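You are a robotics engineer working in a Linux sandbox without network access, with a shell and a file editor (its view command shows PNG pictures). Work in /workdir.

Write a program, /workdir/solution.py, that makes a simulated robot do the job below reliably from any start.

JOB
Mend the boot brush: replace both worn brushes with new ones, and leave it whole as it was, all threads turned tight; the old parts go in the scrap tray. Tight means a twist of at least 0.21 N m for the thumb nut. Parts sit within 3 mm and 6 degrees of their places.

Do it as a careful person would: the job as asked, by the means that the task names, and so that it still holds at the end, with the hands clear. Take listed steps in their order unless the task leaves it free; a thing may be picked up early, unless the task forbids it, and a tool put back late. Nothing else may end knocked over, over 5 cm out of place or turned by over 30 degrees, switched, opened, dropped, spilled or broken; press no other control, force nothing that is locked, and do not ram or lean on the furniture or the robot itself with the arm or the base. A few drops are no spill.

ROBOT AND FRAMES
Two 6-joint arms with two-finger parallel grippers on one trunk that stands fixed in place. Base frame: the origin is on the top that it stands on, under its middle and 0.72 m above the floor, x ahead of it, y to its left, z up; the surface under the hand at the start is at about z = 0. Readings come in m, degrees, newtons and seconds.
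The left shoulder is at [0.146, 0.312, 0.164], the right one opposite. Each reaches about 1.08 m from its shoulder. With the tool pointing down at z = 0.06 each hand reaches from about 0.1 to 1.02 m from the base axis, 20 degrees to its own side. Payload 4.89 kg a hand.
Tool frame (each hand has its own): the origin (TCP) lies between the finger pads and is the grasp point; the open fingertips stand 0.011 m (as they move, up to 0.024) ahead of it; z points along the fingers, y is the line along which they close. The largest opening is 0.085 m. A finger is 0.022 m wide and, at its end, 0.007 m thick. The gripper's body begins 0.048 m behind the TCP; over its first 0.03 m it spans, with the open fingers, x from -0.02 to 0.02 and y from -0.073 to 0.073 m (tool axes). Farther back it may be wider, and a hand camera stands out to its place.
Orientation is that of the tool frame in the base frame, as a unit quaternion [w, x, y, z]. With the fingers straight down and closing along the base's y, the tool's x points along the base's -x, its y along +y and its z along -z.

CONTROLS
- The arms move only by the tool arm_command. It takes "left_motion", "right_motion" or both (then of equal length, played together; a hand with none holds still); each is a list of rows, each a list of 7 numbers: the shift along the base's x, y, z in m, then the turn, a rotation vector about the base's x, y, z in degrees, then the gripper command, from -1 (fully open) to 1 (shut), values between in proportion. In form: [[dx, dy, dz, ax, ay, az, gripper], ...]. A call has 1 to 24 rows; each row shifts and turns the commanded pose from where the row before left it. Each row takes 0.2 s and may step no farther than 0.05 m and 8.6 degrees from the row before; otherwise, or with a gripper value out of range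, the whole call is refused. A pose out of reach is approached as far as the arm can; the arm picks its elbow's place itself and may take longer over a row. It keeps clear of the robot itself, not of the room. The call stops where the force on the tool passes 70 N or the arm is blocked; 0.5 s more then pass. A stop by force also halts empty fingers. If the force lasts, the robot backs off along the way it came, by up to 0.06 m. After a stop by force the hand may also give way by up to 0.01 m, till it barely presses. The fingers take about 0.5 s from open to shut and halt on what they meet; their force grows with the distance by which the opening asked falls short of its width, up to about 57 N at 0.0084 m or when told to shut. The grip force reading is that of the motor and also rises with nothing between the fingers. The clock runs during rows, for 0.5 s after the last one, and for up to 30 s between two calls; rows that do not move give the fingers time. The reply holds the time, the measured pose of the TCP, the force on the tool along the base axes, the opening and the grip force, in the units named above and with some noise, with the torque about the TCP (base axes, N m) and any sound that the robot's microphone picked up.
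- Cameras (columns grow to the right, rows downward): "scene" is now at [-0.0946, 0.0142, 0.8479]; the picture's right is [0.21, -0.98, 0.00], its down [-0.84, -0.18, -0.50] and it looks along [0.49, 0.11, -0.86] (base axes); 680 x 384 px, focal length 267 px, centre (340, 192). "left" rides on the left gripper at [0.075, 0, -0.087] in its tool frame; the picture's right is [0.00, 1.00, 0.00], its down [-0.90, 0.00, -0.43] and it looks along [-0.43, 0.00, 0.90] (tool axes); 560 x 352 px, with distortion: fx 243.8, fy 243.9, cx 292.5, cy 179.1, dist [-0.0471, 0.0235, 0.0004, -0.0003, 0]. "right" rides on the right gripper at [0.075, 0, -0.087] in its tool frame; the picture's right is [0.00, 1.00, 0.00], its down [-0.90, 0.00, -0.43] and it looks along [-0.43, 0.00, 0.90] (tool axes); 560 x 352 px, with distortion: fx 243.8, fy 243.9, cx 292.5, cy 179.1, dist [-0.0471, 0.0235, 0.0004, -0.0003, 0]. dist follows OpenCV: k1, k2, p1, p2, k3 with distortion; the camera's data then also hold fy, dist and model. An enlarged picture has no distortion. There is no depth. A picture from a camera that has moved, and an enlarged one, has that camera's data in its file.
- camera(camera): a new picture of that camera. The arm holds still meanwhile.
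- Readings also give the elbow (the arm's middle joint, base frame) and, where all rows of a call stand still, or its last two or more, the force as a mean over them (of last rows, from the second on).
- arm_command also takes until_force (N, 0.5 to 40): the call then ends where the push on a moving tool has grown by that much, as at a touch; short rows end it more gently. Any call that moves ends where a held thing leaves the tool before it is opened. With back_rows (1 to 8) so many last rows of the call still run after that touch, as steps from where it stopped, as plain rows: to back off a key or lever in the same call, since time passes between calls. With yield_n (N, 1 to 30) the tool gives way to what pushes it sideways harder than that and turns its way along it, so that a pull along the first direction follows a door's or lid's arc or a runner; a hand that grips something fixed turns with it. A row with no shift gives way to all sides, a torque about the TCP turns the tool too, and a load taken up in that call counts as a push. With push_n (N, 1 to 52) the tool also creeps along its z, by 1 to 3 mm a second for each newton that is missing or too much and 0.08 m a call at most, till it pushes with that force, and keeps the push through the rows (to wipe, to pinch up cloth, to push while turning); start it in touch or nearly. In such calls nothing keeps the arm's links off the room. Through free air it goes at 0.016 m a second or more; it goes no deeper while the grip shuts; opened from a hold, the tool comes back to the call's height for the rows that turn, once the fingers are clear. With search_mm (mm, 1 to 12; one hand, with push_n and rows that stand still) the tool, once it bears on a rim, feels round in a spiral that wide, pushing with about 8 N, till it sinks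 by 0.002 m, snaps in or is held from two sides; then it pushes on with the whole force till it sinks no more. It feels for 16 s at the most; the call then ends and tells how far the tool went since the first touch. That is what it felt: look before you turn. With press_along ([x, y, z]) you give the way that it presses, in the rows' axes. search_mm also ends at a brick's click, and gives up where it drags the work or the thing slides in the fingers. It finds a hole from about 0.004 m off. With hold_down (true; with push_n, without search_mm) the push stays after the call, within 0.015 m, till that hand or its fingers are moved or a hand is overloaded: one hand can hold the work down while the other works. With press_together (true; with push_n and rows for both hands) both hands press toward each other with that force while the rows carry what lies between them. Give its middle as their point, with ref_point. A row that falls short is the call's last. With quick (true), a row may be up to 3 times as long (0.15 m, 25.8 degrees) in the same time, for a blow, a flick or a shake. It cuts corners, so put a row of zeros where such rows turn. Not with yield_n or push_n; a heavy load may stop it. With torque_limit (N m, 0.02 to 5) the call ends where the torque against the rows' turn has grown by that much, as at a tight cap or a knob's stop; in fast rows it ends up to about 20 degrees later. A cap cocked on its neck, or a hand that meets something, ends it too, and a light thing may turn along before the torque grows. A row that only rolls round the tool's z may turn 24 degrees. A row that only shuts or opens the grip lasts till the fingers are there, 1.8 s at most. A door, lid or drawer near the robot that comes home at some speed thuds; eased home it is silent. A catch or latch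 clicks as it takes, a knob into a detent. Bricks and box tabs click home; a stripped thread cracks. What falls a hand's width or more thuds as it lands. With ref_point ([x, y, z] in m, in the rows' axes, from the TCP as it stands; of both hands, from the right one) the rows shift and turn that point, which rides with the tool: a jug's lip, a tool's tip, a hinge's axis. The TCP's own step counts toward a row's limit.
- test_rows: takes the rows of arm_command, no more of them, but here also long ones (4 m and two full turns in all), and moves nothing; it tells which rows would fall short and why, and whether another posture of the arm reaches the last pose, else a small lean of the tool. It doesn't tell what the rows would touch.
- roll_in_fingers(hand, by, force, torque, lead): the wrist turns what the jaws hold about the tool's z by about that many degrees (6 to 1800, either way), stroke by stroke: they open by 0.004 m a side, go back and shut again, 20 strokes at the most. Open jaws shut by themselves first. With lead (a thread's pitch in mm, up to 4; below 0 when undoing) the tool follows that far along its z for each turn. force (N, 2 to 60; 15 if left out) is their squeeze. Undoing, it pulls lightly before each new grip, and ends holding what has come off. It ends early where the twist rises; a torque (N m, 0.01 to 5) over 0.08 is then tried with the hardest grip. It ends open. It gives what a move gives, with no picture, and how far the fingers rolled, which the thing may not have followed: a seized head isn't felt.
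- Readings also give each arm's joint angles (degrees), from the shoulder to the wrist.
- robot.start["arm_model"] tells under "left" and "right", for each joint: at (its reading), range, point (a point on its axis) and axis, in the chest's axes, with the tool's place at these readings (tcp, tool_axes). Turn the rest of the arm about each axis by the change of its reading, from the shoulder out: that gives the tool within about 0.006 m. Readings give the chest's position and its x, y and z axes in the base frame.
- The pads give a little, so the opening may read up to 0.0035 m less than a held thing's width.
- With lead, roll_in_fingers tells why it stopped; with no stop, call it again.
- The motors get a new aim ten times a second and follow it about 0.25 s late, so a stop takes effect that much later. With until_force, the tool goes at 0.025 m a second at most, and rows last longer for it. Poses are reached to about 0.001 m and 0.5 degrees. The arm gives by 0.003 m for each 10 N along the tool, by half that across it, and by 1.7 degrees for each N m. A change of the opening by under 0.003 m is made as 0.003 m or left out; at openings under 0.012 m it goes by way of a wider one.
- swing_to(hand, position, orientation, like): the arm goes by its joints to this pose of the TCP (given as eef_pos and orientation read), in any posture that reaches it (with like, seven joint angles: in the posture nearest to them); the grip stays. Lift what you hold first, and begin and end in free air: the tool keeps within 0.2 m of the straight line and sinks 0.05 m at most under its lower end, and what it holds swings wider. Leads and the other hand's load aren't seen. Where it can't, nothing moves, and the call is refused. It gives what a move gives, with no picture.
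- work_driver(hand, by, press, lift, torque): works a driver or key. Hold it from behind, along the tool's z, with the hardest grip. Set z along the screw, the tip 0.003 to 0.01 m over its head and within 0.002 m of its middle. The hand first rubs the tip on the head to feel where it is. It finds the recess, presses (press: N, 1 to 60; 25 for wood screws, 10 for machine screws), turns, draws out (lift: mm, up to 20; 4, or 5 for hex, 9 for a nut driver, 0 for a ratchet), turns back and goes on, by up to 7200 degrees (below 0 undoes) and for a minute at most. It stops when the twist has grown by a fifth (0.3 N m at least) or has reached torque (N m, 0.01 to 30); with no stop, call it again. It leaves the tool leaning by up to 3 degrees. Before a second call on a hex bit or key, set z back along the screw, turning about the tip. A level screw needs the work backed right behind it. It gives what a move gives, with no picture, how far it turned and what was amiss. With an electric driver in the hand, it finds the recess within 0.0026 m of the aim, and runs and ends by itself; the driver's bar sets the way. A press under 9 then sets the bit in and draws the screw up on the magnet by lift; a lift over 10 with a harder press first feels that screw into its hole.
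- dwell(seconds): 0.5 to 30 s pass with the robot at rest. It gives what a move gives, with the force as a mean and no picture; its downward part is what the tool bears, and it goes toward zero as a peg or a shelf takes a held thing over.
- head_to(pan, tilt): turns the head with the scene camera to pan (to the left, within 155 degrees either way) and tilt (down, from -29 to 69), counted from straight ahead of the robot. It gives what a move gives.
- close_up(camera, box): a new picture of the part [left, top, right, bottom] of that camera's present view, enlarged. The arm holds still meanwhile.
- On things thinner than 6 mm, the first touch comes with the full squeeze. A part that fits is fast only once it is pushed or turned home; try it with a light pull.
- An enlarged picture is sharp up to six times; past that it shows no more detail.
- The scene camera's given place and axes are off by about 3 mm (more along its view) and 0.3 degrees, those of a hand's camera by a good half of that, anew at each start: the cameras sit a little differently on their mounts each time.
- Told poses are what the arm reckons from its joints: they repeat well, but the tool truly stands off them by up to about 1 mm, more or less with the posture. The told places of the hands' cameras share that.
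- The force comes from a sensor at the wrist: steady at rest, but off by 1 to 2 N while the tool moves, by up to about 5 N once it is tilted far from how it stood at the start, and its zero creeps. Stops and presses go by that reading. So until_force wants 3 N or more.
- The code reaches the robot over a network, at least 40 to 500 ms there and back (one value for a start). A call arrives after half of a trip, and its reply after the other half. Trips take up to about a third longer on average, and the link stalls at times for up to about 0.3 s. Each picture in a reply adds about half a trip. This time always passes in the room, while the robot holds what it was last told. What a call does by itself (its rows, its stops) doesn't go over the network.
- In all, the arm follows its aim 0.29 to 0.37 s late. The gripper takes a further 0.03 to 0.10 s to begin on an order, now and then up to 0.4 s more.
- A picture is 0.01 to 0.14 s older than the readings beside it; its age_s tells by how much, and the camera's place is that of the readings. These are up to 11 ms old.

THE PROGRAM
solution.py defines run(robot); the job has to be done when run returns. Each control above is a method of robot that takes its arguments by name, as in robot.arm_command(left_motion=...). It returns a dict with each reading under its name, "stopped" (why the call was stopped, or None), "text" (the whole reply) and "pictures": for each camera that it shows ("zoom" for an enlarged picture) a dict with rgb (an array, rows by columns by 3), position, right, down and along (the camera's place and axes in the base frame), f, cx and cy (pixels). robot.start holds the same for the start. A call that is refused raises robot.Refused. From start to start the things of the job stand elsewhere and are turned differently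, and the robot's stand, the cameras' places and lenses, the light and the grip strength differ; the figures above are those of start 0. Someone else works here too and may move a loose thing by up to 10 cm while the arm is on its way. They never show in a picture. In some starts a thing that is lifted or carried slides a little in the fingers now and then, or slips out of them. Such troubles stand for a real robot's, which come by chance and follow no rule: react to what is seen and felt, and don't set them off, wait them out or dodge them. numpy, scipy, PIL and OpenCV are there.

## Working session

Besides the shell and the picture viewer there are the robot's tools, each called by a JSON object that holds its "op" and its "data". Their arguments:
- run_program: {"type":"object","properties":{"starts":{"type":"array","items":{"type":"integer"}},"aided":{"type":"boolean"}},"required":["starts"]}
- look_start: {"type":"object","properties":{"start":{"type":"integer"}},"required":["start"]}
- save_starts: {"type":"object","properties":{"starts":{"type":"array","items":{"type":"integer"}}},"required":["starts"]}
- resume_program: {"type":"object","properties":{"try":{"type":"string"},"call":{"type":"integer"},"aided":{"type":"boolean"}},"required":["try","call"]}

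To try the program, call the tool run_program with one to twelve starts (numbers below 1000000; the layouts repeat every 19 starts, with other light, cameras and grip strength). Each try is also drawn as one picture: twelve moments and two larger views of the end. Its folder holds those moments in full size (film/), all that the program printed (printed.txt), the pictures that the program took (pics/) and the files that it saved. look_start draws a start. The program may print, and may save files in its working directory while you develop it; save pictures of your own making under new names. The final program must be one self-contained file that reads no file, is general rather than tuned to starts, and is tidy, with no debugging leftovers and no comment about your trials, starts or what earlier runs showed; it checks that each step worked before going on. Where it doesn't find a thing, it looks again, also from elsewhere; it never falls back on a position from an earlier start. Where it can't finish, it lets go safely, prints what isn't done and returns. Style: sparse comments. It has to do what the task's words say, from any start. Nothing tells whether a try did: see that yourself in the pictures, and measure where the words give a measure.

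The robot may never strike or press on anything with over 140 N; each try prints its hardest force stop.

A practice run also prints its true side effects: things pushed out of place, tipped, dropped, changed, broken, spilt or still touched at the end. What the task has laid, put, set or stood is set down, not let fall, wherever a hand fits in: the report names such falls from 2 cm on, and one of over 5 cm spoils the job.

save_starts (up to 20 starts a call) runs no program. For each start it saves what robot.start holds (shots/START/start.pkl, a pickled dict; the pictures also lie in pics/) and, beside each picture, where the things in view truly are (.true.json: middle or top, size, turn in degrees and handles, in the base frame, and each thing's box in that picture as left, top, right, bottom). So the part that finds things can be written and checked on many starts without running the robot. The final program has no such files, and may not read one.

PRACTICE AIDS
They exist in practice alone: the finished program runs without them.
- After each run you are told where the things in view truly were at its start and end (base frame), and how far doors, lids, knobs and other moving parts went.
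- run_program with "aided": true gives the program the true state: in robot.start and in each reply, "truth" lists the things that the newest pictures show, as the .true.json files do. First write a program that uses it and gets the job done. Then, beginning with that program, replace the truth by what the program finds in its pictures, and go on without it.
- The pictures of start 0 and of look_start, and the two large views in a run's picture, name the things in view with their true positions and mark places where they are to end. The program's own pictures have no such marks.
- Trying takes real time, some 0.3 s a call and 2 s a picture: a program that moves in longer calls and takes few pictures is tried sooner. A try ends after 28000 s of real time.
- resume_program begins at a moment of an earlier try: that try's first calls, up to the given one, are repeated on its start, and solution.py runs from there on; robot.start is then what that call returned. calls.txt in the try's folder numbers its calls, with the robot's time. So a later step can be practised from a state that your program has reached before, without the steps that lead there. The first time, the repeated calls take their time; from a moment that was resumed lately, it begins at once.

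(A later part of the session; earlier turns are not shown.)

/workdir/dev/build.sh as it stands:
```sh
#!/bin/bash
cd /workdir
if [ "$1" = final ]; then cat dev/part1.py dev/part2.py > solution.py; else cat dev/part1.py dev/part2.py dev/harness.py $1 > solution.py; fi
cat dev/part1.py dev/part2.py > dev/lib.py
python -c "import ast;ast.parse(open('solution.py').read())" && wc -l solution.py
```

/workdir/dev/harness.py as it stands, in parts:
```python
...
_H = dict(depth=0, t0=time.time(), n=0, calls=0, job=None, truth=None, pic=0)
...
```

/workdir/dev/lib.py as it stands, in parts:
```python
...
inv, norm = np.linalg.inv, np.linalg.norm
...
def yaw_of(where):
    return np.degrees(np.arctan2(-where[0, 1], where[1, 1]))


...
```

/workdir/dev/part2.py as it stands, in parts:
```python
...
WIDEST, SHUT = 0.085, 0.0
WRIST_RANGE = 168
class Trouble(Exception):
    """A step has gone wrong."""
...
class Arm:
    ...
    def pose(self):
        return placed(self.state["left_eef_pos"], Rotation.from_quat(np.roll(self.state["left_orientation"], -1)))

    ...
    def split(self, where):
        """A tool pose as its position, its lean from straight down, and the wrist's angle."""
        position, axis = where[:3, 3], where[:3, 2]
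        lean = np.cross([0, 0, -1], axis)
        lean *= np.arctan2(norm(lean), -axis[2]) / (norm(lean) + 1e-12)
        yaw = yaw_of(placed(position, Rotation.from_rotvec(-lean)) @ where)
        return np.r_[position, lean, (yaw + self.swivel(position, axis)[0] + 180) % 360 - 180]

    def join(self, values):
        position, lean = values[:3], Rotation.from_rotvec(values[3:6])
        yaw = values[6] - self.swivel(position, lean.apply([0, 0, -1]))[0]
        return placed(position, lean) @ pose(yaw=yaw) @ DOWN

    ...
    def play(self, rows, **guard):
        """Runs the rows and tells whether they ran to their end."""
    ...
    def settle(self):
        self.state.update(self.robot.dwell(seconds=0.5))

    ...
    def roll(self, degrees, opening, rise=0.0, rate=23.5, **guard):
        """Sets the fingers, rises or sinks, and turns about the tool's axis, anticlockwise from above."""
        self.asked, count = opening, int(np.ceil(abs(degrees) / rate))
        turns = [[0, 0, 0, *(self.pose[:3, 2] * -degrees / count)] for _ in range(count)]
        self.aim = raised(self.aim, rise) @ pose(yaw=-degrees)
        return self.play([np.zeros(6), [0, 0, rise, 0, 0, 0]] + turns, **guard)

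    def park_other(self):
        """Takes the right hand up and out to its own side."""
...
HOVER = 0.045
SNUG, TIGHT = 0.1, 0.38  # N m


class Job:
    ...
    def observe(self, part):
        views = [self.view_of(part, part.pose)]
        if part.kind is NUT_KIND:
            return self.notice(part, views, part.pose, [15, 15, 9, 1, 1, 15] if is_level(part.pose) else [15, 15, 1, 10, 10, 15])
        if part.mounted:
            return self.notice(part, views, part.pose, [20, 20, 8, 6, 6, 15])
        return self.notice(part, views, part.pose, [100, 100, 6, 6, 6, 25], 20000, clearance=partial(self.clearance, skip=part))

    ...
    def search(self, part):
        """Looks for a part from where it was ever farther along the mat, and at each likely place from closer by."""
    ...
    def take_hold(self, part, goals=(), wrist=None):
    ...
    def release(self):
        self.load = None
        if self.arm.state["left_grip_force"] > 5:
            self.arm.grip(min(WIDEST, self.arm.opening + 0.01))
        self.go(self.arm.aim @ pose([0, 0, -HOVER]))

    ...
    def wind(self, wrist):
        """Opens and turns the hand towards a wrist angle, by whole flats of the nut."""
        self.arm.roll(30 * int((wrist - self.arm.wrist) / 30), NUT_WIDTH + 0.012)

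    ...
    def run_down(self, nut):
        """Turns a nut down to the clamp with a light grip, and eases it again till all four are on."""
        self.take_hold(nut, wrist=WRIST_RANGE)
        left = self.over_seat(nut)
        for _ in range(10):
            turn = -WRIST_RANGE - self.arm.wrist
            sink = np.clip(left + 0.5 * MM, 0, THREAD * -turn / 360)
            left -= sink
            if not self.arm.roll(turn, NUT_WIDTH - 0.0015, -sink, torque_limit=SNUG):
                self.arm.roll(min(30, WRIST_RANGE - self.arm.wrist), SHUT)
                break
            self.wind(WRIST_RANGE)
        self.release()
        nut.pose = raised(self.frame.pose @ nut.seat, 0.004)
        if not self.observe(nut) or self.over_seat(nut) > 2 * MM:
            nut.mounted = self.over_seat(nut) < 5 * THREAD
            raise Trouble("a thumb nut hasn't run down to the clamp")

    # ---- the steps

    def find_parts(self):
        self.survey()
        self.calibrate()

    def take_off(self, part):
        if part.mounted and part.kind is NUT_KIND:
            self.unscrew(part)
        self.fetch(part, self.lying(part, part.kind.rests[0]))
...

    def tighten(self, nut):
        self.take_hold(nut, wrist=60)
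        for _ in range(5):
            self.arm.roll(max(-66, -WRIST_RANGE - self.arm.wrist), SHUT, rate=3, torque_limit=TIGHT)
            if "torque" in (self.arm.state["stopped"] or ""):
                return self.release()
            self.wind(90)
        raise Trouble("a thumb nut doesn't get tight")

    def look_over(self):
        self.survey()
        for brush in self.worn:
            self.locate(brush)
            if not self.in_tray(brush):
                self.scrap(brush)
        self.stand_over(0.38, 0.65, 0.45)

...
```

```bash
cd /workdir && awk '/^\[2675/,/^\[2920/' runs/018_start33/log.txt | head -0; awk '{t=substr($0,2,6)+0} t>=2680 && t<=2716 || t>=2755&&t<=2775 || t>=2815 && t<=2875' runs/018_start33/log.txt | grep -v 'travel\|approach\|observe\|release' | sed "s/ F \[/ F[/; s/, /,/g; s/  */ /g; s/|[ 0-9]*|/|/; s/\[ /[/g; s/ \]/]/g; s/'until_force': /uf/; s/thumb //" | cut -c1-150 | head -70
```

```text
[2681.8|c1162] > 1 [312.1 306.1 129.3][-0.3 1.1 -32.8]v j -37.0 F[-0.8,0.3,0.4] M [-0.01,-0.05,0.02] w 0.0389 0.2 
[2683.1|c1163] > 2 [312.8 306. 174.][-0.2 1.1 -32.8]v j -37.0 F[-0.3,0.0,0.1] M [0.01,0.01,0.02] w 0.0389 0.0 
[2684.5|c1164] FIT422 v[269] nut [312.5 306.3 111.3][0.1 -0. -3.9] val 1.08 e 0.73 l 0.71 b 0.46 err [-0.5 0.3 0.3] yaw -34.0 tilt 0
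[2684.5|c1164] tighten nut#5
[2684.5|c1164] take_hold nut#5
[2684.5|c1165] > 1 [312.8 306. 173.8][-0.3 1.1 -32.8]v j -37.0 F[-0.2,-0.1,0.4] M [0.03,0.01,0.01] w 0.0429 0.0 
[2686.5|c1166] > 8 [311.5 113.5 174.2][0.6 -0.2 16.7]v j 47.9 F[0.0,0.4,0.1] M [-0.04,0.07,0.03] w 0.0429 0.2 
[2689.1|c1167] FIT423 v[270] nut [312.5 114.3 111.4][0.2 -0.1 -0.7] val 1.19 e 0.78 l 0.82 b 0.46 err [-0.5 0.3 0.4] yaw 59.0 tilt 0
[2689.1|c1168] > 1 [312.1 114.3 165.][0.4 -0.2 15.3]v j 46.3 F[0.0,-0.1,0.3] M [0.05,0.07,0.03] w 0.0429 0.1 
[2691.1|c1169] > 9 {uf8} [312.3 114.2 130.1][0.4 -0.2 15.3]v j 46.3 F[-0.4,0.5,0.3] M [-0.05,-0.01,0.02] w 0.0429 0.0 
[2693.8|c1170] > 1 [312.3 114.1 130.4][-0. -0.1 15.4]v j 46.1 F[0.0,0.6,0.9] M [-0.22,0.04,0.03] w 0.0293 53.7 
[2695.8|c1171] > 24 {'torque_limit': 0.38} [312.3 114.1 130.1][0.1 0. -25.5]v j 5.3 F[0.0,0.1,0.3] M [0.02,0.06,-0.05] w 0.0293 54.0 ['stopped in row 
[2700.3|c1172] > 1 [312.3 114.1 130.1][0.1 0. -25.3]v j 5.5 F[0.0,0.2,0.6] M [0.0,0.06,0.04] w 0.0391 0.1 
[2701.7|c1173] > 2 [312.2 114. 175.3][0. -0.1 -25.3]v j 5.5 F[0.2,-0.2,0.1] M [0.05,0.1,0.02] w 0.0391 0.2 
[2703.0|c1173] tighten nut#7
[2703.0|c1173] take_hold nut#7
[2703.0|c1174] > 1 [312.3 113.9 175.2][0.1 0. -25.3]v j 5.5 F[0.2,-0.1,0.5] M [0.03,0.1,0.02] w 0.0432 0.1 
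[2704.2|c1175] > 6 [427.8 306.5 175.4][-0.2 0.1 11.6]v j 8.1 F[-0.6,0.6,0.2] M [-0.06,-0.02,0.01] w 0.0432 0.0 
[2706.4|c1176] FIT424 v[271] nut [428.5 306.1 111.1][0.2 -0.2 -3.6] val 1.15 e 0.83 l 0.63 b 0.47 err [-0.5 0.1 0.1] yaw -154.0 tilt 0
[2706.4|c1177] > 1 [428.1 305.9 165.][0.3 -0.1 11.5]v j 8.6 F[0.0,0.1,0.6] M [-0.01,0.06,0.03] w 0.0432 0.1 
[2708.4|c1178] > 9 {uf8} [428.5 305.7 130.][0.3 -0.1 11.5]v j 8.6 F[0.1,0.0,0.5] M [0.03,0.06,0.03] w 0.0432 0.0 
[2711.1|c1179] > 1 [428.3 306. 130.2][0.3 -0.1 11.5]v j 8.6 F[-0.2,0.5,0.5] M [0.01,0.04,0.03] w 0.0299 54.0 
[2712.4|c1180] > 24 {'torque_limit': 0.38} [428.3 305.9 130.][0.1 -0.2 -25.7]v j -28.9 F[0.1,0.7,0.5] M [-0.04,0.03,-0.3] w 0.0299 53.6 ['stopped in r
[2755.7|c1200] look_over
[2755.7|c1200] survey
[2755.7|c1201] > 2 [311.8 306.1 250.1][0.2 0.1 -36.3]v j -40.7 F[0.0,0.4,-0.1] M [-0.04,0.06,0.02] w 0.0383 0.1 
[2757.0|c1202] > 6 [410.8 401.2 250.1][0.2 15.1 0.6]v j -15.1 F[-0.4,0.5,0.5] M [-0.02,-0.01,0.04] w 0.0383 0.0 
[2759.2|c1203] > 4 [410.2 400.8 396.2][0.3 14.9 0.6]v j -15.1 F[0.2,1.0,0.1] M [-0.1,0.08,0.05] w 0.0383 0.1 
[2760.9|c1204] > 1 [410.3 400.8 396.2][0.2 15.1 0.6]v j -15.1 F[-0.1,0.6,0.2] M [-0.04,0.03,0.03] w 0.0853 0.1 
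[2762.2|c1206] > 13 [410.4 -119.6 396.5][0.3 14.9 0.1]v j 40.4 F[-0.3,0.6,0.2] M [-0.05,0.03,0.05] w 0.0853 0.1 
[2766.3|c1207] FIT427 v[274,275] frame [369.8 210.7 9.][0. 0. 0.1] val 0.89 e 0.55 l 0.67 b 0.47 
[2766.3|c1207] FIT428 v[274,275] tray [371.5 -269. 9.][0. 0. 0.2] val 1.06 e 0.64 l 0.84 b 0.46 
[2766.3|c1207] locate worn brush#1
[2766.3|c1208] > 4 [410.6 -119.5 249.7][0. 15.1 0.1]v j 40.3 F[-0.3,0.6,0.4] M [-0.05,0.0,0.06] w 0.0853 0.1 
[2770.2|c1209] > 3 [410.4 -239. 249.7][0.1 14.9 0.1]v j 47.2 F[0.1,0.1,-0.3] M [0.03,0.1,0.03] w 0.0853 0.1 
[2771.7|c1210] > 2 [410.5 -239.3 195.6][0. 15.1 0.1]v j 47.1 F[-0.5,0.3,1.1] M [0.0,-0.03,0.03] w 0.0853 0.0 
[2773.1|c1211] FIT429 v[276] worn brush [360.3 -306.5 28.9][1.5 0.2 -0.4] val 1.11 e 0.77 l 0.73 b 0.27 err [0.3 0.5 -1.1] yaw 90.0 tilt 0
[2773.1|c1211] locate worn brush#2
[2773.1|c1212] > 1 [420.8 -232.1 195.8][0. 15.1 0.1]v j 46.2 F[-0.3,0.2,0.4] M [0.0,0.0,0.03] w 0.0853 0.1 
[2816.4|c1233] > 1 [312.8 114. 129.9][-0. -0.2 11.9]v j 42.7 F[-0.1,-0.1,0.4] M [0.03,0.07,0.02] w 0.0397 0.0 
[2817.7|c1234] > 2 [312.7 113.8 174.8][-0. -0.2 11.9]v j 42.8 F[-0.1,0.4,-0.1] M [-0.04,0.06,0.03] w 0.0397 0.1 
[2819.1|c1234] tighten nut#5
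[2819.1|c1234] take_hold nut#5
[2819.1|c1235] > 1 [312.6 113.9 175.1][-0. -0.2 11.9]v j 42.8 F[-0.1,0.2,0.0] M [-0.02,0.05,0.03] w 0.0423 0.1 
[2820.9|c1236] > 2 [312.6 113.8 175.][0.3 -0.2 1.6]v j 32.6 F[0.1,-0.7,0.5] M [0.12,0.07,0.01] w 0.0423 0.1 
[2822.3|c1237] FIT432 v[279] nut [312. 114.5 111.2][0.2 -0.2 24.] val 1.16 e 0.77 l 0.79 b 0.46 err [-1. 0.5 0.2] yaw 24.0 tilt 0
[2822.3|c1238] > 1 [312.7 113.8 165.5][0.4 -0.1 8.9]v j 39.9 F[-0.4,0.4,0.6] M [-0.05,0.01,0.03] w 0.0423 0.1 
[2824.1|c1239] > 9 {uf8} [312.5 113.8 130.2][0.4 -0.1 8.8]v j 39.8 F[-0.4,-0.2,0.2] M [0.05,0.0,0.04] w 0.0423 0.1 
[2826.9|c1240] > 1 [312.4 114.1 130.3][0.4 -0.1 8.9]v j 39.8 F[-1.2,2.4,0.4] M [-0.3,-0.04,0.07] w 0.0299 53.9 
[2828.9|c1241] > 24 {'torque_limit': 0.38} [312.3 114.1 130.2][0.3 -0.1 -0.3]v j 30.6 F[-0.4,0.5,0.0] M [0.13,-0.01,-0.26] w 0.0299 53.8 ['stopped in 
[2831.1|c1242] > 1 [312.3 114.1 130.2][0.3 -0.1 0.5]v j 31.4 F[-0.4,0.4,0.0] M [-0.03,0.02,0.03] w 0.0397 0.1 
[2832.4|c1243] > 2 [312.3 114.3 175.2][0.3 -0.1 0.5]v j 31.3 F[0.3,-0.1,0.3] M [0.04,0.09,0.01] w 0.0397 0.1 
[2833.7|c1243] take_hold nut#6
[2833.7|c1244] > 1 [312.3 114.2 175.1][0.3 -0.1 0.5]v j 31.4 F[0.3,-0.3,0.4] M [0.05,0.1,0.01] w 0.0429 0.1 
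[2835.6|c1245] > 3 [428.4 114.8 175.6][0.5 -0.1 -13.4]v j 10.3 F[-0.4,-0.1,0.1] M [0.02,0.01,0.03] w 0.0429 0.2 
[2837.2|c1246] FIT433 v[280] nut [428.1 114.5 111.][0.3 -0.2 -12.4] val 1.05 e 0.77 l 0.55 b 0.45 err [-0.9 0.5 -0.] yaw -13.0 tilt 0
[2837.2|c1247] > 3 [428.1 114.2 164.4][0.1 -0.5 2.9]v j 26.5 F[0.2,0.6,0.5] M [-0.07,0.09,0.03] w 0.0429 0.1 
[2839.4|c1248] > 9 {uf8} [428. 114.1 129.9][0.1 -0.5 2.9]v j 26.5 F[0.3,0.2,0.7] M [0.01,0.11,0.03] w 0.0429 0.1 
[2842.1|c1249] > 1 [428.1 114.2 129.6][0.1 -0.3 2.7]v j 26.4 F[-0.8,0.9,2.1] M [-0.05,0.12,0.2] w 0.0299 53.6 
[2844.1|c1250] > 0 {'seconds': 0.5} [428.1 114.2 129.5][0.1 -0.5 2.9]v j 26.4 F[1.0,-0.7,0.2] M [0.35,0.15,-0.17] w 0.0299 53.0 
[2845.3|c1251] > 5 [428. 114.2 129.5][0.1 -0.3 4.1]v j 27.7 F[1.1,-0.8,0.6] M [0.29,0.08,-0.19] w 0.0299 53.8 
[2847.3|c1252] > 5 [428. 114.2 129.4][0.1 -0.5 5.8]v j 29.4 F[0.5,-0.7,0.8] M [-0.01,-0.02,-0.22] w 0.0299 53.4 
[2849.2|c1253] > 5 [428.1 114. 129.5][0.1 -0.2 7.2]v j 30.8 F[-1.2,0.9,2.6] M [0.18,0.1,0.08] w 0.0299 53.3 
[2851.1|c1254] > 5 [428.1 114. 129.4][0.1 -0.4 8.9]v j 32.6 F[1.4,-1.0,0.4] M [0.36,0.18,-0.09] w 0.0299 53.8 
[2853.1|c1255] > 5 [428.1 114. 129.5][0.1 -0.4 10.6]v j 34.1 F[-0.5,0.7,0.6] M [-0.34,-0.06,-0.04] w 0.0299 53.4 
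[2855.0|c1256] > 5 [428.1 114. 129.5][0.1 -0.4 12.]v j 35.6 F[-0.2,0.1,1.7] M [0.31,0.25,0.11] w 0.0299 53.6 
[2856.9|c1257] > 5 [428.1 114. 129.4][0.1 -0.4 13.6]v j 37.2 F[1.2,-0.9,0.4] M [-0.02,-0.05,-0.06] w 0.0299 53.2 
[2858.9|c1258] > 1 [428.2 113.9 130.][0.1 -0.4 13.6]v j 37.2 F[0.0,0.2,0.1] M [0.0,0.06,0.04] w 0.0397 0.0 
[2860.2|c1259] > 2 [426.9 113.9 175.][0.1 -0.4 13.6]v j 37.2 F[0.4,0.0,0.2] M [0.04,0.12,0.02] w 0.0397 0.0 
[2861.5|c1259] tighten nut#6
```

```bash
cd /workdir && cat > dev/t14.py <<'P'
import re,glob,collections
rows=[]
for f in sorted(glob.glob('runs/01[568]*/log.txt')):
    L=open(f).read().split('\n'); ty=None; last=None; ctx=''
    for i,l in enumerate(L):
        m=re.search(r'FIT\d+ v\[\d+\] thumb nut \[(.*?)\]\[(.*?)\] .*yaw (-?[\d.]+) tilt 0',l)
        if m: ty=float(m[3]); fy=float(m[2].split()[2]); z=float(m[1].split()[2])
        m=re.search(r'\] +(unscrew|tighten|run_down|fetch) ',l)
        if m: ctx=m[1]
        m=re.search(r"> (\d+) (\{.*?\})? *\[(.*?)\]\[(.*?)\]v j .*? w ([\d.]+) ([\d.]+)",l)
        if m:
            w,g=float(m[5]),float(m[6])
            if last and last[0]>0.035 and last[1]<2 and 'until_force' in last[2] and .026<w<.032 and ty is not None and 'thumb nut' in ''.join(L[i-6:i]):
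                rows.append((ctx,(float(m[4].split()[2])-ty)%180,w,g,z))
            last=(w,g,m[2] or '')
d=collections.defaultdict(list)
for c,a,w,g,z in rows: d[round(a/15)*15%180].append(f'{c[0]}{w*1000:.1f}')
for a in sorted(d): print(a,*d[a])
P
python dev/t14.py
```

```text
Traceback (most recent call last):
  File "/workdir/dev/t14.py", line 7, in <module>
    if m: ty=float(m[3]); fy=float(m[2].split()[2]); z=float(m[1].split()[2])
                             ~~~~~^^^^^^^^^^^^^^^^^
ValueError: could not convert string to float: '102.9]v'
```

```bash
cd /workdir && sed -i 's/; fy=float(m\[2\].split()\[2\]); z=float(m\[1\].split()\[2\])/; z=0/' dev/t14.py && python dev/t14.py
```

```text
0 f27.9 f27.6 f29.7
15 f30.0 f30.0 r30.0 t30.0 f30.0 r30.0 f30.0 r30.0 t30.0 t30.0 f29.9 f30.0 f29.9 f29.9 t29.9 t29.9 t29.9 r30.1 f30.1 t30.1 t30.1 t30.1 t30.1 t30.1 t30.1 f30.0
45 f29.7 r29.6 t29.6 t29.6 f29.5 f29.5 t29.5 t29.5 f29.6
60 f28.8
75 u28.8 u28.8 u28.8 u28.9 f28.9 f28.8 u28.8 u28.8 u28.8 u28.9 u28.8 f28.8 u28.8 u28.8 u28.8 u28.7 u28.7 f28.7 t28.7 u28.8 f28.8 f28.8 u28.8 u28.8 t28.8 u28.9
105 u28.8 r28.4 u28.9 u28.9 r28.9 t28.9 u28.8 u28.8 u28.8 u28.8 u28.8 u28.9 u28.8 u28.8 u28.8 u28.8 f28.8 f28.8 u28.8 u28.8 u28.7 r28.4 f28.7 u28.8 u28.9
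120 f29.6
135 f29.6 r29.6 f29.6 r29.6 t29.6 t29.6 t29.6 u29.6 r29.6 f29.6 r29.6 t29.6 r29.5 r29.5 t29.5 f29.6 u29.6 f29.7 u29.5 u29.5 u29.7 u29.6 u29.6 f29.6 f29.6 f29.6 r29.6 f29.3 t29.3 t29.6 f29.5 f29.5 r29.5 f29.5 t29.5 u29.6 u29.6
165 f30.0 r30.0 t30.0 f30.0 t30.0 f30.0 t30.0 f29.9 r29.9 f29.9 t29.9 t29.9 t29.9 t29.9 f30.1 r30.1 r30.1 t30.1 t30.1 f30.0
```

```bash
cd /workdir && cat dev/x1.py | cut -c1-220; for r in runs/0{03,04,05,06,07,13}_start0; do echo == $r; grep -il 'ramp\|tight' $r/printed.txt; done; grep -l "0.75" runs/*/printed.txt | head
```

```text
def run(robot):
    arm=Arm(robot); p=np.array(robot.start['right_eef_pos'])
    def park(q):
        nonlocal p
        for sh in ((q-p)*[0,0,1],(q-p)*[1,1,0]):
            n=min(24,int(norm(sh)/.04)+1); o=robot.arm_command(right_motion=[[*map(float,sh/n),0,0,0,-1]]*n)
        p=q; return o
    first=True
    for q in ([.48,-.70,.5],[.40,-.80,.5],[.25,-.88,.5],[.1,-.92,.5]):
        o=park(np.array(q)); print(q,o['right_joint angles'],o['stopped'])
        pic=robot.camera(camera='right')
        if first: arm.go(raised(arm.aim,.1)); arm.go(pose([.37,0,.3])@DOWN); first=False
        for z in (.04,.17,.3,.45):
            line=''
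            for x in (.25,.32,.45):
                for y in (-.15,-.23,-.31,-.40):
                    t=robot.test_rows(left_motion=[[x-.37,y,z-.3,0,0,0,-1]])['text']
                    line+='X' if 'short' in t and 'meet' in t else '.'
                line+=' '
            print('  ',z,line)
    print(t[:400])
== runs/003_start0
== runs/004_start0
== runs/005_start0
== runs/006_start0
== runs/007_start0
== runs/013_start0
runs/003_start0/printed.txt
runs/004_start0/printed.txt
```

```bash
cd /workdir && for r in 003 004 005 006 007; do echo == $r $(wc -l < runs/${r}_start0/printed.txt); done; tail -45 runs/005_start0/printed.txt | cut -c1-170; sed -n '/^def run/,$p' runs/005_start0/solution.py | tail -30 | cut -c1-200
```

```text
== 003 24
== 004 70
== 005 195
== 006 63
== 007 116
      ["stopped in row 6 (left hand): the force on the tool changed by as much as was asked; the commanded pose now lies on the row's line, as far along as th"]
[535.1|833] above: p=[0.4285 0.3061 0.1595] rv=[-0.11 -0.11  0.34] j=-3.0 F=[0.0, 0.2, -0.6] M=[-0.05, -0.04, -0.01] open=0.0454 gf=0.1
[537.3|835] wound: p=[0.4285 0.3057 0.16  ] rv=[  -0.14   -0.14 -120.41] j=-123.6 F=[-0.5, -0.1, 0.0] M=[-0.01, -0.06, -0.01] open=0.0454 gf=0.0
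[540.8|838] set: p=[0.4281 0.3056 0.1281] rv=[  -0.14   -0.   -119.74] j=-122.9 F=[0.0, -0.6, 0.3] M=[0.08, 0.01, 0.0] open=0.0454 gf=0.2
[542.8|843] shut: p=[0.4282 0.3061 0.1282] rv=[  -0.14   -0.14 -119.9 ] j=-123.2 F=[-0.2, 0.2, 1.1] M=[-0.02, 0.17, -0.11] open=0.0291 gf=56.8
[546.2|854] turned: p=[0.428  0.306  0.1289] rv=[ -0.31   0.31 150.56] j=147.3 F=[-1.2, 0.3, 3.1] M=[-0.11, 0.06, -0.05] open=0.0288 gf=54.0
[547.7|859] pull: p=[0.428  0.306  0.1289] rv=[ -0.31   0.31 150.45] j=147.2 F=[0.5, 0.4, -5.9] M=[-0.07, -0.01, 0.01] open=0.0288 gf=53.8
[557.1|871] set: p=[0.4289 0.306  0.1295] rv=[   0.28    0.55 -119.74] j=-122.5 F=[0.1, 0.7, -0.3] M=[-0.1, -0.01, -0.01] open=0.0403 gf=0.0
[558.6|874] shut: p=[0.4284 0.3062 0.1295] rv=[   0.14    0.69 -119.74] j=-122.5 F=[0.1, 0.4, -0.6] M=[-0.08, 0.03, -0.03] open=0.0301 gf=16.2
[562.6|886] turned: p=[0.4286 0.3057 0.1298] rv=[  0.93  -0.31 150.45] j=147.7 F=[-0.3, -0.2, 2.9] M=[0.01, 0.08, 0.0] open=0.0301 gf=16.1
[564.2|890] pull: p=[0.4286 0.3057 0.1298] rv=[  0.93  -0.31 150.09] j=147.4 F=[0.9, 0.1, -6.8] M=[-0.02, 0.02, 0.02] open=0.0294 gf=16.4
[573.7|902] set: p=[0.4281 0.3061 0.13  ] rv=[  -0.     -0.28 -120.  ] j=-123.3 F=[0.3, 0.0, 0.1] M=[-0.01, 0.05, -0.02] open=0.04 gf=0.1
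[575.3|905] shut: p=[0.428  0.3061 0.1301] rv=[  -0.     -0.28 -120.15] j=-123.4 F=[-0.4, 0.2, 0.4] M=[-0.02, -0.02, -0.05] open=0.0288 gf=16.7
[578.9|917] turned: p=[0.428  0.306  0.1308] rv=[ -0.47   0.31 150.34] j=147.0 F=[0.6, -3.7, 1.9] M=[-0.03, -0.03, -0.06] open=0.0288 gf=16.8
[580.5|922] pull: p=[0.428  0.3061 0.1308] rv=[ -0.47   0.31 150.34] j=147.0 F=[2.8, -3.5, -5.7] M=[-0.06, -0.04, -0.06] open=0.0288 gf=16.2
[590.3|934] set: p=[0.4281 0.3064 0.1316] rv=[  -0.14   -0.   -120.1 ] j=-123.3 F=[-0.2, 0.9, -0.5] M=[-0.13, -0.04, -0.01] open=0.04 gf=0.0
[591.6|937] shut: p=[0.4283 0.3063 0.1317] rv=[  -0.      0.14 -120.1 ] j=-123.3 F=[-0.7, 0.5, 2.3] M=[-0.1, -0.01, -0.02] open=0.0301 gf=16.6
[595.0|947] turned: p=[0.4283 0.3059 0.1322] rv=[  0.31  -0.16 149.98] j=147.0 F=[0.4, -3.6, 2.5] M=[-0.1, 0.0, -0.04] open=0.0301 gf=16.7
[596.6|951] pull: p=[0.4283 0.3059 0.1322] rv=[  0.31  -0.16 149.98] j=147.1 F=[3.0, -3.7, -5.5] M=[-0.09, -0.02, -0.01] open=0.0301 gf=16.3
[606.0|961] set: p=[0.4286 0.305  0.1318] rv=[   0.14    0.55 -120.25] j=-123.0 F=[0.1, 0.4, 0.2] M=[-0.08, 0.01, -0.03] open=0.04 gf=0.1
[607.7|964] shut: p=[0.4278 0.3056 0.1319] rv=[   0.55    0.42 -120.25] j=-123.0 F=[-0.3, 0.4, -0.3] M=[-0.07, 0.0, -0.03] open=0.0285 gf=16.2
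[611.0|973] turned: p=[0.4278 0.3061 0.1324] rv=[  0.31  -1.09 150.2 ] j=147.6 F=[-0.9, 3.7, 3.4] M=[-0.13, 0.2, -0.05] open=0.0285 gf=15.9
[612.6|977] pull: p=[0.4278 0.306  0.1324] rv=[  0.31  -1.09 150.34] j=147.7 F=[1.7, 4.0, -4.9] M=[-0.12, 0.14, -0.04] open=0.0285 gf=15.7
[622.1|986] set: p=[0.4283 0.3067 0.1322] rv=[   0.42   -0.   -119.74] j=-122.9 F=[0.0, 0.1, 0.0] M=[-0.01, 0.0, -0.03] open=0.04 gf=0.0
[623.5|988] shut: p=[0.4285 0.3065 0.1324] rv=[   0.42   -0.   -119.74] j=-122.9 F=[0.6, 0.0, 0.3] M=[-0.03, 0.06, -0.03] open=0.0301 gf=16.0
[626.8|997] turned: p=[0.4283 0.3059 0.133 ] rv=[ -0.16  -0.16 150.2 ] j=147.2 F=[-0.2, -2.9, 2.6] M=[-0.08, -0.04, -0.04] open=0.0301 gf=16.2
[628.5|1001] pull: p=[0.4282 0.3059 0.133 ] rv=[ -0.16  -0.16 150.34] j=147.2 F=[1.8, -3.1, -5.5] M=[-0.13, -0.12, 0.01] open=0.0301 gf=16.2
[637.9|1011] set: p=[0.4283 0.3068 0.1339] rv=[  -0.     -0.14 -119.74] j=-123.0 F=[-0.1, 0.7, -0.3] M=[-0.13, -0.03, -0.03] open=0.04 gf=0.1
[639.6|1014] shut: p=[0.4283 0.3067 0.134 ] rv=[  -0.     -0.14 -119.74] j=-123.0 F=[-0.2, 0.8, -0.1] M=[-0.13, -0.05, -0.02] open=0.0288 gf=16.8
[643.0|1026] turned: p=[0.4286 0.3056 0.1348] rv=[ -0.47   0.   150.45] j=147.3 F=[0.2, -3.9, 1.7] M=[-0.01, 0.04, -0.05] open=0.0288 gf=16.6
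[644.5|1031] pull: p=[0.4286 0.3057 0.1349] rv=[ -0.47   0.   150.45] j=147.3 F=[2.1, -3.5, -6.4] M=[-0.11, -0.09, -0.04] open=0.0288 gf=16.0
[654.1|1042] set: p=[0.4278 0.3054 0.1345] rv=[   0.42    0.28 -120.15] j=-123.0 F=[0.1, 0.9, 0.3] M=[-0.16, 0.0, -0.03] open=0.04 gf=0.0
[655.5|1044] shut: p=[0.4278 0.3057 0.1346] rv=[   0.42    0.28 -120.15] j=-123.0 F=[-0.3, 1.3, 0.3] M=[-0.2, -0.01, -0.03] open=0.0301 gf=16.5
[658.9|1053] turned: p=[0.4276 0.306  0.1348] rv=[  0.    -0.62 150.34] j=147.3 F=[-0.5, 3.6, 0.3] M=[0.02, 0.08, -0.04] open=0.0301 gf=16.2
[660.5|1056] pull: p=[0.4276 0.3059 0.1348] rv=[  0.16  -0.62 150.2 ] j=147.3 F=[1.9, 3.5, -7.5] M=[0.01, -0.06, 0.02] open=0.0301 gf=15.9
[670.0|1066] set: p=[0.4285 0.3064 0.1353] rv=[  -0.14   -0.14 -119.9 ] j=-123.2 F=[0.6, 0.0, 0.7] M=[-0.01, 0.09, -0.01] open=0.04 gf=0.0
[671.5|1068] shut: p=[0.428  0.3063 0.1356] rv=[  -0.14   -0.   -120.41] j=-123.7 F=[0.9, -0.4, 0.2] M=[0.06, 0.07, -0.04] open=0.0288 gf=15.9
[674.9|1079] turned: p=[0.428  0.3062 0.1357] rv=[ -0.16   0.47 149.84] j=146.4 F=[0.3, 0.2, 0.1] M=[-0.03, 0.04, 0.0] open=0.0288 gf=16.5
[676.4|1083] pull: p=[0.4278 0.3061 0.1382] rv=[ -0.16   0.31 149.62] j=146.2 F=[-0.1, 0.7, -0.7] M=[-0.13, -0.01, -0.03] open=0.0288 gf=16.4
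[([0.262, -0.015, 0.017], -53.0, 0), ([0.428, 0.306, 0.121], -176.0, 0), ([0.262, -0.119, 0.017], 67.0, 0), ([0.262, -0.067, 0.017], 125.0, 0)]
[682.0|1093] back: p=[0.4279 0.306  0.1606] rv=[-0.34  0.    0.34] j=-3.0 F=[0.2, 0.4, -0.9] M=[-0.08, 0.04, -0.03] open=0.0288 gf=53.9
[686.8|1100] low: p=[0.2622 0.0366 0.0451] rv=[-0.13 -0.25 89.84] j=134.1 F=[-0.5, 0.1, -0.2] M=[-0.02, -0.08, -0.02] open=0.0288 gf=54.6
[689.0|1104] down: p=[0.2624 0.036  0.0343] rv=[ 0.   -0.13 89.84] j=134.2 F=[0.4, 1.2, 1.2] M=[-0.16, 0.07, -0.01] open=0.0285 gf=54.6
      ["stopped in row 6 (left hand): the force on the tool changed by as much as was asked; the commanded pose now lies on the row's line, as far along as th"]
[([0.262, -0.015, 0.017], -53.0, 0), ([0.262, 0.036, 0.017], 125.0, 0), ([0.262, -0.119, 0.017], 67.0, 0), ([0.262, -0.067, 0.017], 125.0, 0)] [([0.37, 0.21, 0.063], -90.
    studs=[(0.312,0.114),(0.428,0.114),(0.312,0.306),(0.428,0.306)]
    for i,(x,y) in enumerate(studs):
        b.move([x,y,0.16],DOWN); b.rep('above')
        j=b.last['left_joint angles'][-1]
        if i==0:
            for a in [-120,-60,0,60,120]:
                b.spin(a-b.yaw()); b.fine(np.array([x,y,0.16]),Rz(a)@DOWN); b.rep('cal'); b.shot(f'cal{a}',[232,150,352,250])
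        a0=-120
        b.spin(a0-b.yaw()); b.rep('wound')
        z=0.128
        for k in range(12):
            b.fine(np.array([x,y,z]),Rz(a0)@DOWN); b.rep('set')
            b.grip(0.0 if k==0 else 0.027); b.rep('shut')
            b.spin(270); b.rep('turned')
            z+=0.00125*270/360
            p=b.pose()[0]
            b.rows([[0,0,0.003,0,0,0,b.g['left']]]+[[0]*6+[b.g['left']]]*2); b.rep('pull')
            dz=b.pose()[0][2]-p[2]
            if dz>0.0023 and k>3: break
            b.rows([[0,0,-0.002,0,0,0,b.g['left']]])
            b.grip(0.04); b.spin(-270)
        b.grip(0.0)
        b.shot(f'off{i}',[200,160,390,300]); print(b.truth('thumb nut'))
        b.move([x,y,0.16]); b.spin(-b.yaw() if b.yaw()>0 else -b.yaw()-360); b.rep('back')
        sy=-0.12+0.052*i
        b.move([0.262,sy,0.16],Rz(90)@DOWN)
        b.move([0.262,sy,0.045],Rz(90)@DOWN); b.rep('low')
        b.move([0.262,sy,0.025],Rz(90)@DOWN,until_force=3,step=0.003); b.rep('down')
        b.grip(0.045); b.move([0.262,sy,0.16],Rz(90)@DOWN)
    b.move([0.37,0.21,0.26],Ry(25)@DOWN); b.shot('top2'); print(b.truth('thumb nut'),b.truth('boot brush frame'))
```

```bash
cd /workdir && cat > dev/x4.py <<'P'

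# practice only: torque against the nut's true turn
def _mend4(s):
    global TIGHT
    s.arm.park_other(); s.find_parts(); arm = s.arm
    def M(n=5):
        out = []
        for _ in range(n): arm.settle(); out.append(arm.state['left_moment'][2])
        return np.mean(out)
    def Y(nut):
        s.robot.close_up(camera='left', box=[200, 150, 400, 300])
        return int(min((x for x in _H['truth'] if x['name'] == 'thumb nut'), key=lambda x: norm(nut.pose[:3, 3] - x['centre']))['yaw'])
    def steps(nut, d, n, m0, top=9, every=3):
        out = []
        for k in range(n):
            arm.aim = arm.aim @ pose(yaw=-d); arm.play([[0, 0, 0, 0, 0, d]]); m = M() - m0
            out.append(f'{m:.2f}' + (f'@{Y(nut)}' if k % every == every - 1 else '') + ('CRACK' if 'crack' in arm.state['text'] else ''))
            if abs(m) > top: break
        return ' '.join(out)
    m0 = M()
    for k, limit in ((0, 0.38), (2, 0.5)):
        nut = s.nuts[k]; s.take_hold(nut, wrist=0); print('nut', k, Y(nut), arm.opening)
        if k == 0:
            print(' undo', steps(nut, 1.5, 15, m0)); print(' tighten', steps(nut, -2, 24, m0, 0.6))
        arm.roll(50, SHUT); s.release(); s.observe(nut) or s.search(nut); TIGHT = limit
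        for _ in range(2):
            s.tighten(nut); print(' limit', limit, 'yaw', Y(nut), 'M', arm.state['left_moment'][2])
            s.take_hold(nut, wrist=0); print(' undo', steps(nut, 1.5, 9, m0)); arm.roll(30, SHUT); s.release(); s.observe(nut)
    nut = s.nuts[1]; s.take_hold(nut, wrist=90); print(' hard', steps(nut, -4, 21, m0, 2.5))
    s.release()
Job.mend = _mend4
P
dev/build.sh dev/x4.py
```

```text
1424 solution.py
```

{"op": "run_program", "data": {"starts": [33,34], "aided": true}}

```text
start 33: the program ran to its end; ended at 981 s after 757 calls; force stops 0; side effects: none; picture: runs/019_start33/film.png
truly, at the start (base frame, m): boot brush frame middle [0.37, 0.21, 0.063], turned -90.0 degrees; new brush middle [0.367, 0.539, 0.026], turned -76.0 degrees; new brush middle [0.451, 0.408, 0.026], turned 97.0 degrees; clamp frame middle [0.377, 0.21, 0.097], turned -90.0 degrees; thumb nut middle [0.312, 0.306, 0.111], turned -90.0 degrees; thumb nut middle [0.428, 0.306, 0.111], turned -90.0 degrees; thumb nut middle [0.312, 0.114, 0.111], turned -90.0 degrees; thumb nut middle [0.428, 0.114, 0.111], turned -90.0 degrees; worn brush middle [0.37, 0.292, 0.074], turned -90.0 degrees; worn brush middle [0.37, 0.128, 0.074], turned 90.0 degrees; scrub scrap top [0.37, -0.27, 0.013], turned -90.0 degrees; boot brush leaflet middle [0.65, 0.095, 0.133], turned -90.0 degrees; entrance door lever middle [0.767, -0.241, 0.36], turned to -0.0 degrees (shut 0.0, open 35.0); repair work board middle [0.37, 0.095, 0.005], turned -90.0 degrees; scrap tray middle [0.37, -0.27, 0.022], turned -90.0 degrees
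truly, at the end (base frame, m): boot brush frame middle [0.37, 0.21, 0.063], turned -90.0 degrees; new brush middle [0.368, 0.54, 0.026], turned -76.0 degrees; new brush middle [0.452, 0.408, 0.026], turned 97.0 degrees; clamp frame middle [0.377, 0.21, 0.097], turned -90.0 degrees; thumb nut middle [0.312, 0.306, 0.111], turned -90.0 degrees; thumb nut middle [0.428, 0.306, 0.111], turned -59.0 degrees; thumb nut middle [0.312, 0.114, 0.111], turned -55.0 degrees; thumb nut middle [0.428, 0.114, 0.111], turned -114.0 degrees; worn brush middle [0.37, 0.292, 0.074], turned -90.0 degrees; worn brush middle [0.37, 0.128, 0.074], turned 90.0 degrees; scrub scrap top [0.37, -0.27, 0.013], turned -90.0 degrees; repair work board middle [0.37, 0.095, 0.005], turned -90.0 degrees; boot brush leaflet middle [0.65, 0.095, 0.133], turned -90.0 degrees; scrap tray middle [0.37, -0.27, 0.022], turned -90.0 degrees
truly, parts that move: entrance door lever turns from 0 (shut) to 35 (open) degrees: -0 at the start, -0 to -0 on the way, -0 at the end
nut 0 -90 0.0287
 undo 0.03 -0.07 0.02@-83 0.03 0.05 0.02@-78 -0.01 -0.02 -0.01@-74 -0.02 -0.01 -0.01@-69 -0.02 -0.01 0.00@-65
 tighten 0.03 0.01 0.03@-71 0.02 0.03 0.02@-77 -0.00 0.03 0.02@-82 0.06 0.05 0.03@-88 0.03 0.26 0.17@-94 0.20 -0.00 0.21@-99 0.35 0.24 0.19@-105 0.31 0.42 0.35@-109
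 limit 0.38 yaw -95 M 0.01
 undo -0.02 -0.00 -0.04@-93 -0.11 -0.03 -0.13@-89 -0.01 0.03 0.03@-84
 limit 0.38 yaw -96 M 0.02
 undo 0.14 -0.03 -0.10@-94 -0.00 0.07 0.07@-90 0.06 0.03 0.04@-85
nut 2 -90 0.0287
 limit 0.5 yaw -100 M 0.03
 undo 0.13 0.16 -0.13@-98 0.07 -0.16 -0.04@-94 -0.01 -0.01 -0.08@-89
 limit 0.5 yaw -100 M 0.03
 undo 0.28 0.12 -0.05@-98 0.04 0.16 0.09@-94 0.02 0.08 -0.05@-89
 hard 0.12 0.35 0.26@-102 0.47 0.45 0.34@-111 0.31 0.25 0.20@-113 0.10 -0.13 -0.24@-112 -0.24 0.25 0.37@-113 0.17 0.28 0.20@-115 0.15 -0.03 -0.09@-114
The boot brush is mended.

start 34: the program ran to its end; ended at 863 s after 758 calls; force stops 0; side effects: none; picture: runs/019_start34/film.png
truly, at the start (base frame, m): boot brush frame middle [0.37, 0.21, 0.063], turned -90.0 degrees; new brush middle [0.384, 0.596, 0.02], turned 82.0 degrees; new brush middle [0.479, 0.437, 0.026], turned -97.0 degrees; clamp frame middle [0.377, 0.21, 0.097], turned -90.0 degrees; thumb nut middle [0.312, 0.306, 0.111], turned -90.0 degrees; thumb nut middle [0.428, 0.306, 0.111], turned -90.0 degrees; thumb nut middle [0.312, 0.114, 0.111], turned -90.0 degrees; thumb nut middle [0.428, 0.114, 0.111], turned -90.0 degrees; worn brush middle [0.37, 0.292, 0.074], turned -90.0 degrees; worn brush middle [0.37, 0.128, 0.074], turned 90.0 degrees; scrub scrap top [0.37, -0.27, 0.013], turned -90.0 degrees; repair work board middle [0.37, 0.095, 0.005], turned -90.0 degrees; boot brush leaflet middle [0.65, 0.095, 0.133], turned -90.0 degrees
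truly, at the end (base frame, m): boot brush frame middle [0.369, 0.209, 0.063], turned -90.0 degrees; new brush middle [0.384, 0.597, 0.02], turned 82.0 degrees; new brush middle [0.479, 0.436, 0.026], turned -97.0 degrees; clamp frame middle [0.376, 0.209, 0.097], turned -90.0 degrees; thumb nut middle [0.311, 0.305, 0.111], turned -90.0 degrees; thumb nut middle [0.427, 0.305, 0.111], turned -58.0 degrees; thumb nut middle [0.311, 0.113, 0.111], turned -54.0 degrees; thumb nut middle [0.427, 0.113, 0.111], turned -115.0 degrees; worn brush middle [0.369, 0.291, 0.074], turned -90.0 degrees; worn brush middle [0.369, 0.127, 0.074], turned 90.0 degrees; scrub scrap top [0.37, -0.271, 0.013], turned -90.0 degrees; repair work board middle [0.37, 0.094, 0.005], turned -90.0 degrees; boot brush leaflet middle [0.65, 0.095, 0.133], turned -90.0 degrees; scrap tray middle [0.37, -0.271, 0.022], turned -90.0 degrees
nut 0 -90 0.0288
 undo 0.02 -0.01 -0.03@-83 0.04 0.00 -0.01@-78 -0.00 -0.03 -0.02@-74 -0.04 -0.03 -0.04@-69 -0.02 0.00 -0.01@-65
 tighten 0.01 0.02 0.03@-71 0.02 0.02 0.03@-77 0.04 -0.00 0.03@-83 0.00 0.01 0.15@-88 0.22 0.04 0.10@-94 -0.09 0.14 0.08@-99 0.31 0.25 0.21@-105 0.29 0.32 0.39@-109
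 limit 0.38 yaw -94 M -0.02
 undo 0.08 0.01 -0.02@-93 -0.08 -0.08 0.00@-89 0.01 -0.02 0.04@-84
 limit 0.38 yaw -95 M 0.0
 undo 0.17 0.08 -0.04@-94 -0.07 0.00 0.02@-89 0.02 -0.06 0.04@-85
nut 2 -90 0.0288
 limit 0.5 yaw -99 M -0.01
 undo 0.10 -0.12 -0.10@-97 -0.01 -0.07 0.03@-92 0.02 -0.07 0.03@-88
 limit 0.5 yaw -99 M 0.0
 undo 0.12 -0.05 -0.14@-97 0.02 -0.08 0.04@-93 0.11 -0.02 0.02@-88
 hard 0.18 0.26 0.27@-102 0.38 0.34 0.54@-112 0.27 0.23 0.20@-113 -0.04 -0.04 -0.04@-113 -0.19 0.29 0.38@-113 0.33 0.30 0.28@-115 0.17 -0.01 -0.06@-115
The boot brush is mended.
```

```bash
cd /workdir && python - <<'P'
def rep(s,a,b):
    assert s.count(a)==1,(s.count(a),a); return s.replace(a,b)
p=open('dev/part2.py').read()
a=p.index('    def tighten(self, nut):'); b=p.index('    def look_over(self):')
p=p[:a]+'''    def tighten(self, nut):
        """Turns a nut till it bears hard, then on by a set angle, or as far as the hardest grip can."""
        self.snug_up(nut)
        left = PRELOAD_TURN
        for slack in (3, 9, 18, 27):
            self.take_hold(nut, wrist=60)
            before = nut.pose
            self.arm.roll(-left - slack, SHUT, rate=3, torque_limit=1.2)
            self.release()
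            if not self.observe(nut):
                raise Trouble("a thumb nut doesn't show clearly")
            left -= (yaw_of(inv(nut.pose) @ before) + 6) % 30 - 6
            if left < 2:
                return

'''+p[b:]
p=rep(p,'''    # ---- the steps
''','''    def snug_up(self, nut):
        self.take_hold(nut, wrist=60)
        for _ in range(5):
            self.arm.roll(max(-66, -WRIST_RANGE - self.arm.wrist), SHUT, rate=3, torque_limit=BEARING)
            if "torque" in (self.arm.state["stopped"] or ""):
                return self.release()
            self.wind(90)
        raise Trouble("a thumb nut doesn't get tight")

    # ---- the steps
''')
p=rep(p,'SNUG, TIGHT = 0.1, 0.38  # N m\n','TOUCHING, BEARING = 0.1, 0.38  # peaks of the twist on a nut, N m\nPRELOAD_TURN = 13  # degrees past bearing; each adds about 0.02 N m\n')
p=rep(p,'torque_limit=SNUG','torque_limit=TOUCHING')
open('dev/part2.py','w').write(p)
p=open('dev/mock.py').read()
p=rep(p,"==TIGHT","==BEARING")
open('dev/mock.py','w').write(p)
P
cat > dev/x4.py <<'P'

# practice only: where the tightening ends
def _mend4(s):
    s.arm.park_other(); s.find_parts(); arm = s.arm
    def Y(nut): return int(min((x for x in _H['truth'] if x['name'] == 'thumb nut'), key=lambda x: norm(nut.pose[:3, 3] - x['centre']))['yaw'])
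    seen = []; ob = s.observe
    def observe(nut):
        ok = ob(nut); seen.append(Y(nut)); return ok
    s.observe = observe
    for nut in s.nuts:
        for back in (40, 52, 64):
            s.take_hold(nut, wrist=0); w = arm.state['left_grip_force']; arm.roll(back, SHUT); s.release(); seen.clear()
            s.tighten(nut); print(w, *seen, end=' | ')
        print()
Job.mend = _mend4
P
dev/build.sh dev/x4.py
```

```text
1424 solution.py
```

{"op": "run_program", "data": {"starts": [26,33], "aided": true}}

```text
start 26: the program ran to its end; ended at 626 s after 368 calls; force stops 0; side effects: none; picture: runs/020_start26/film.png
truly, at the start (base frame, m): boot brush frame middle [0.37, 0.21, 0.063], turned -90.0 degrees; new brush middle [0.328, 0.584, 0.022], turned 107.0 degrees; new brush middle [0.484, 0.473, 0.026], turned 167.0 degrees; clamp frame middle [0.377, 0.21, 0.097], turned -90.0 degrees; thumb nut middle [0.312, 0.306, 0.111], turned -90.0 degrees; thumb nut middle [0.428, 0.306, 0.111], turned -90.0 degrees; thumb nut middle [0.312, 0.114, 0.111], turned -90.0 degrees; thumb nut middle [0.428, 0.114, 0.111], turned -90.0 degrees; worn brush middle [0.37, 0.292, 0.074], turned -90.0 degrees; worn brush middle [0.37, 0.128, 0.074], turned 90.0 degrees; scrub scrap top [0.37, -0.27, 0.013], turned -90.0 degrees; repair work board middle [0.37, 0.095, 0.005], turned -90.0 degrees; boot brush leaflet middle [0.65, 0.095, 0.133], turned -90.0 degrees; scrap tray middle [0.37, -0.27, 0.022], turned -90.0 degrees
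truly, at the end (base frame, m): boot brush frame middle [0.369, 0.21, 0.063], turned -90.0 degrees; new brush middle [0.328, 0.585, 0.022], turned 107.0 degrees; new brush middle [0.485, 0.473, 0.026], turned 167.0 degrees; clamp frame middle [0.376, 0.21, 0.097], turned -90.0 degrees; thumb nut middle [0.311, 0.306, 0.111], turned -110.0 degrees; thumb nut middle [0.427, 0.306, 0.111], turned -108.0 degrees; thumb nut middle [0.311, 0.114, 0.111], turned -108.0 degrees; thumb nut middle [0.427, 0.114, 0.111], turned -110.0 degrees; worn brush middle [0.369, 0.292, 0.074], turned -90.0 degrees; worn brush middle [0.369, 0.128, 0.074], turned 90.0 degrees; scrub scrap top [0.37, -0.27, 0.013], turned -90.0 degrees; repair work board middle [0.37, 0.095, 0.005], turned -90.0 degrees; boot brush leaflet middle [0.65, 0.095, 0.133], turned -90.0 degrees
45.4 -52 -95 -108 | 45.1 -60 -95 -109 | 45.9 -48 -95 -109 | 
45.3 -51 -97 -110 | 45.7 -62 -97 -110 | 45.7 -50 -98 -110 | 
45.6 -52 -95 -108 | 45.9 -60 -95 -108 | 45.9 -47 -95 -108 | 
45.8 -51 -99 -110 | 45.6 -62 -97 -110 | 45.3 -49 -99 -110 | 
The boot brush is mended.

start 33: the program ran to its end; ended at 644 s after 368 calls; force stops 0; side effects: none; picture: runs/020_start33/film.png
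truly, at the start (base frame, m): boot brush frame middle [0.37, 0.21, 0.063], turned -90.0 degrees; new brush middle [0.367, 0.539, 0.026], turned -76.0 degrees; new brush middle [0.451, 0.408, 0.026], turned 97.0 degrees; clamp frame middle [0.377, 0.21, 0.097], turned -90.0 degrees; thumb nut middle [0.312, 0.306, 0.111], turned -90.0 degrees; thumb nut middle [0.428, 0.306, 0.111], turned -90.0 degrees; thumb nut middle [0.312, 0.114, 0.111], turned -90.0 degrees; thumb nut middle [0.428, 0.114, 0.111], turned -90.0 degrees; worn brush middle [0.37, 0.292, 0.074], turned -90.0 degrees; worn brush middle [0.37, 0.128, 0.074], turned 90.0 degrees; scrub scrap top [0.37, -0.27, 0.013], turned -90.0 degrees; boot brush leaflet middle [0.65, 0.095, 0.133], turned -90.0 degrees; entrance door lever middle [0.767, -0.241, 0.36], turned to -0.0 degrees (shut 0.0, open 35.0); repair work board middle [0.37, 0.095, 0.005], turned -90.0 degrees; scrap tray middle [0.37, -0.27, 0.022], turned -90.0 degrees
truly, at the end (base frame, m): boot brush frame middle [0.369, 0.211, 0.063], turned -90.0 degrees; new brush middle [0.368, 0.54, 0.026], turned -76.0 degrees; new brush middle [0.451, 0.408, 0.026], turned 97.0 degrees; clamp frame middle [0.376, 0.21, 0.097], turned -90.0 degrees; thumb nut middle [0.311, 0.307, 0.111], turned -110.0 degrees; thumb nut middle [0.427, 0.306, 0.111], turned -109.0 degrees; thumb nut middle [0.311, 0.115, 0.111], turned -109.0 degrees; thumb nut middle [0.427, 0.114, 0.111], turned -111.0 degrees; worn brush middle [0.369, 0.293, 0.074], turned -90.0 degrees; worn brush middle [0.369, 0.129, 0.074], turned 90.0 degrees; scrub scrap top [0.37, -0.27, 0.013], turned -90.0 degrees; repair work board middle [0.37, 0.095, 0.005], turned -90.0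 degrees; boot brush leaflet middle [0.65, 0.095, 0.133], turned -90.0 degrees
truly, parts that move: entrance door lever turns from 0 (shut) to 35 (open) degrees: -0 at the start, -0 to -0 on the way, -0 at the end
53.7 -49 -95 -109 | 53.3 -61 -96 -109 | 54.0 -49 -95 -109 | 
54.2 -49 -98 -111 | 53.8 -63 -98 -111 | 53.7 -51 -98 -112 | 
53.6 -52 -95 -109 | 54.1 -60 -95 -109 | 53.5 -49 -95 -109 | 
53.2 -49 -97 -111 | 53.3 -63 -98 -112 | 54.0 -51 -97 -110 | 
The boot brush is mended.
```

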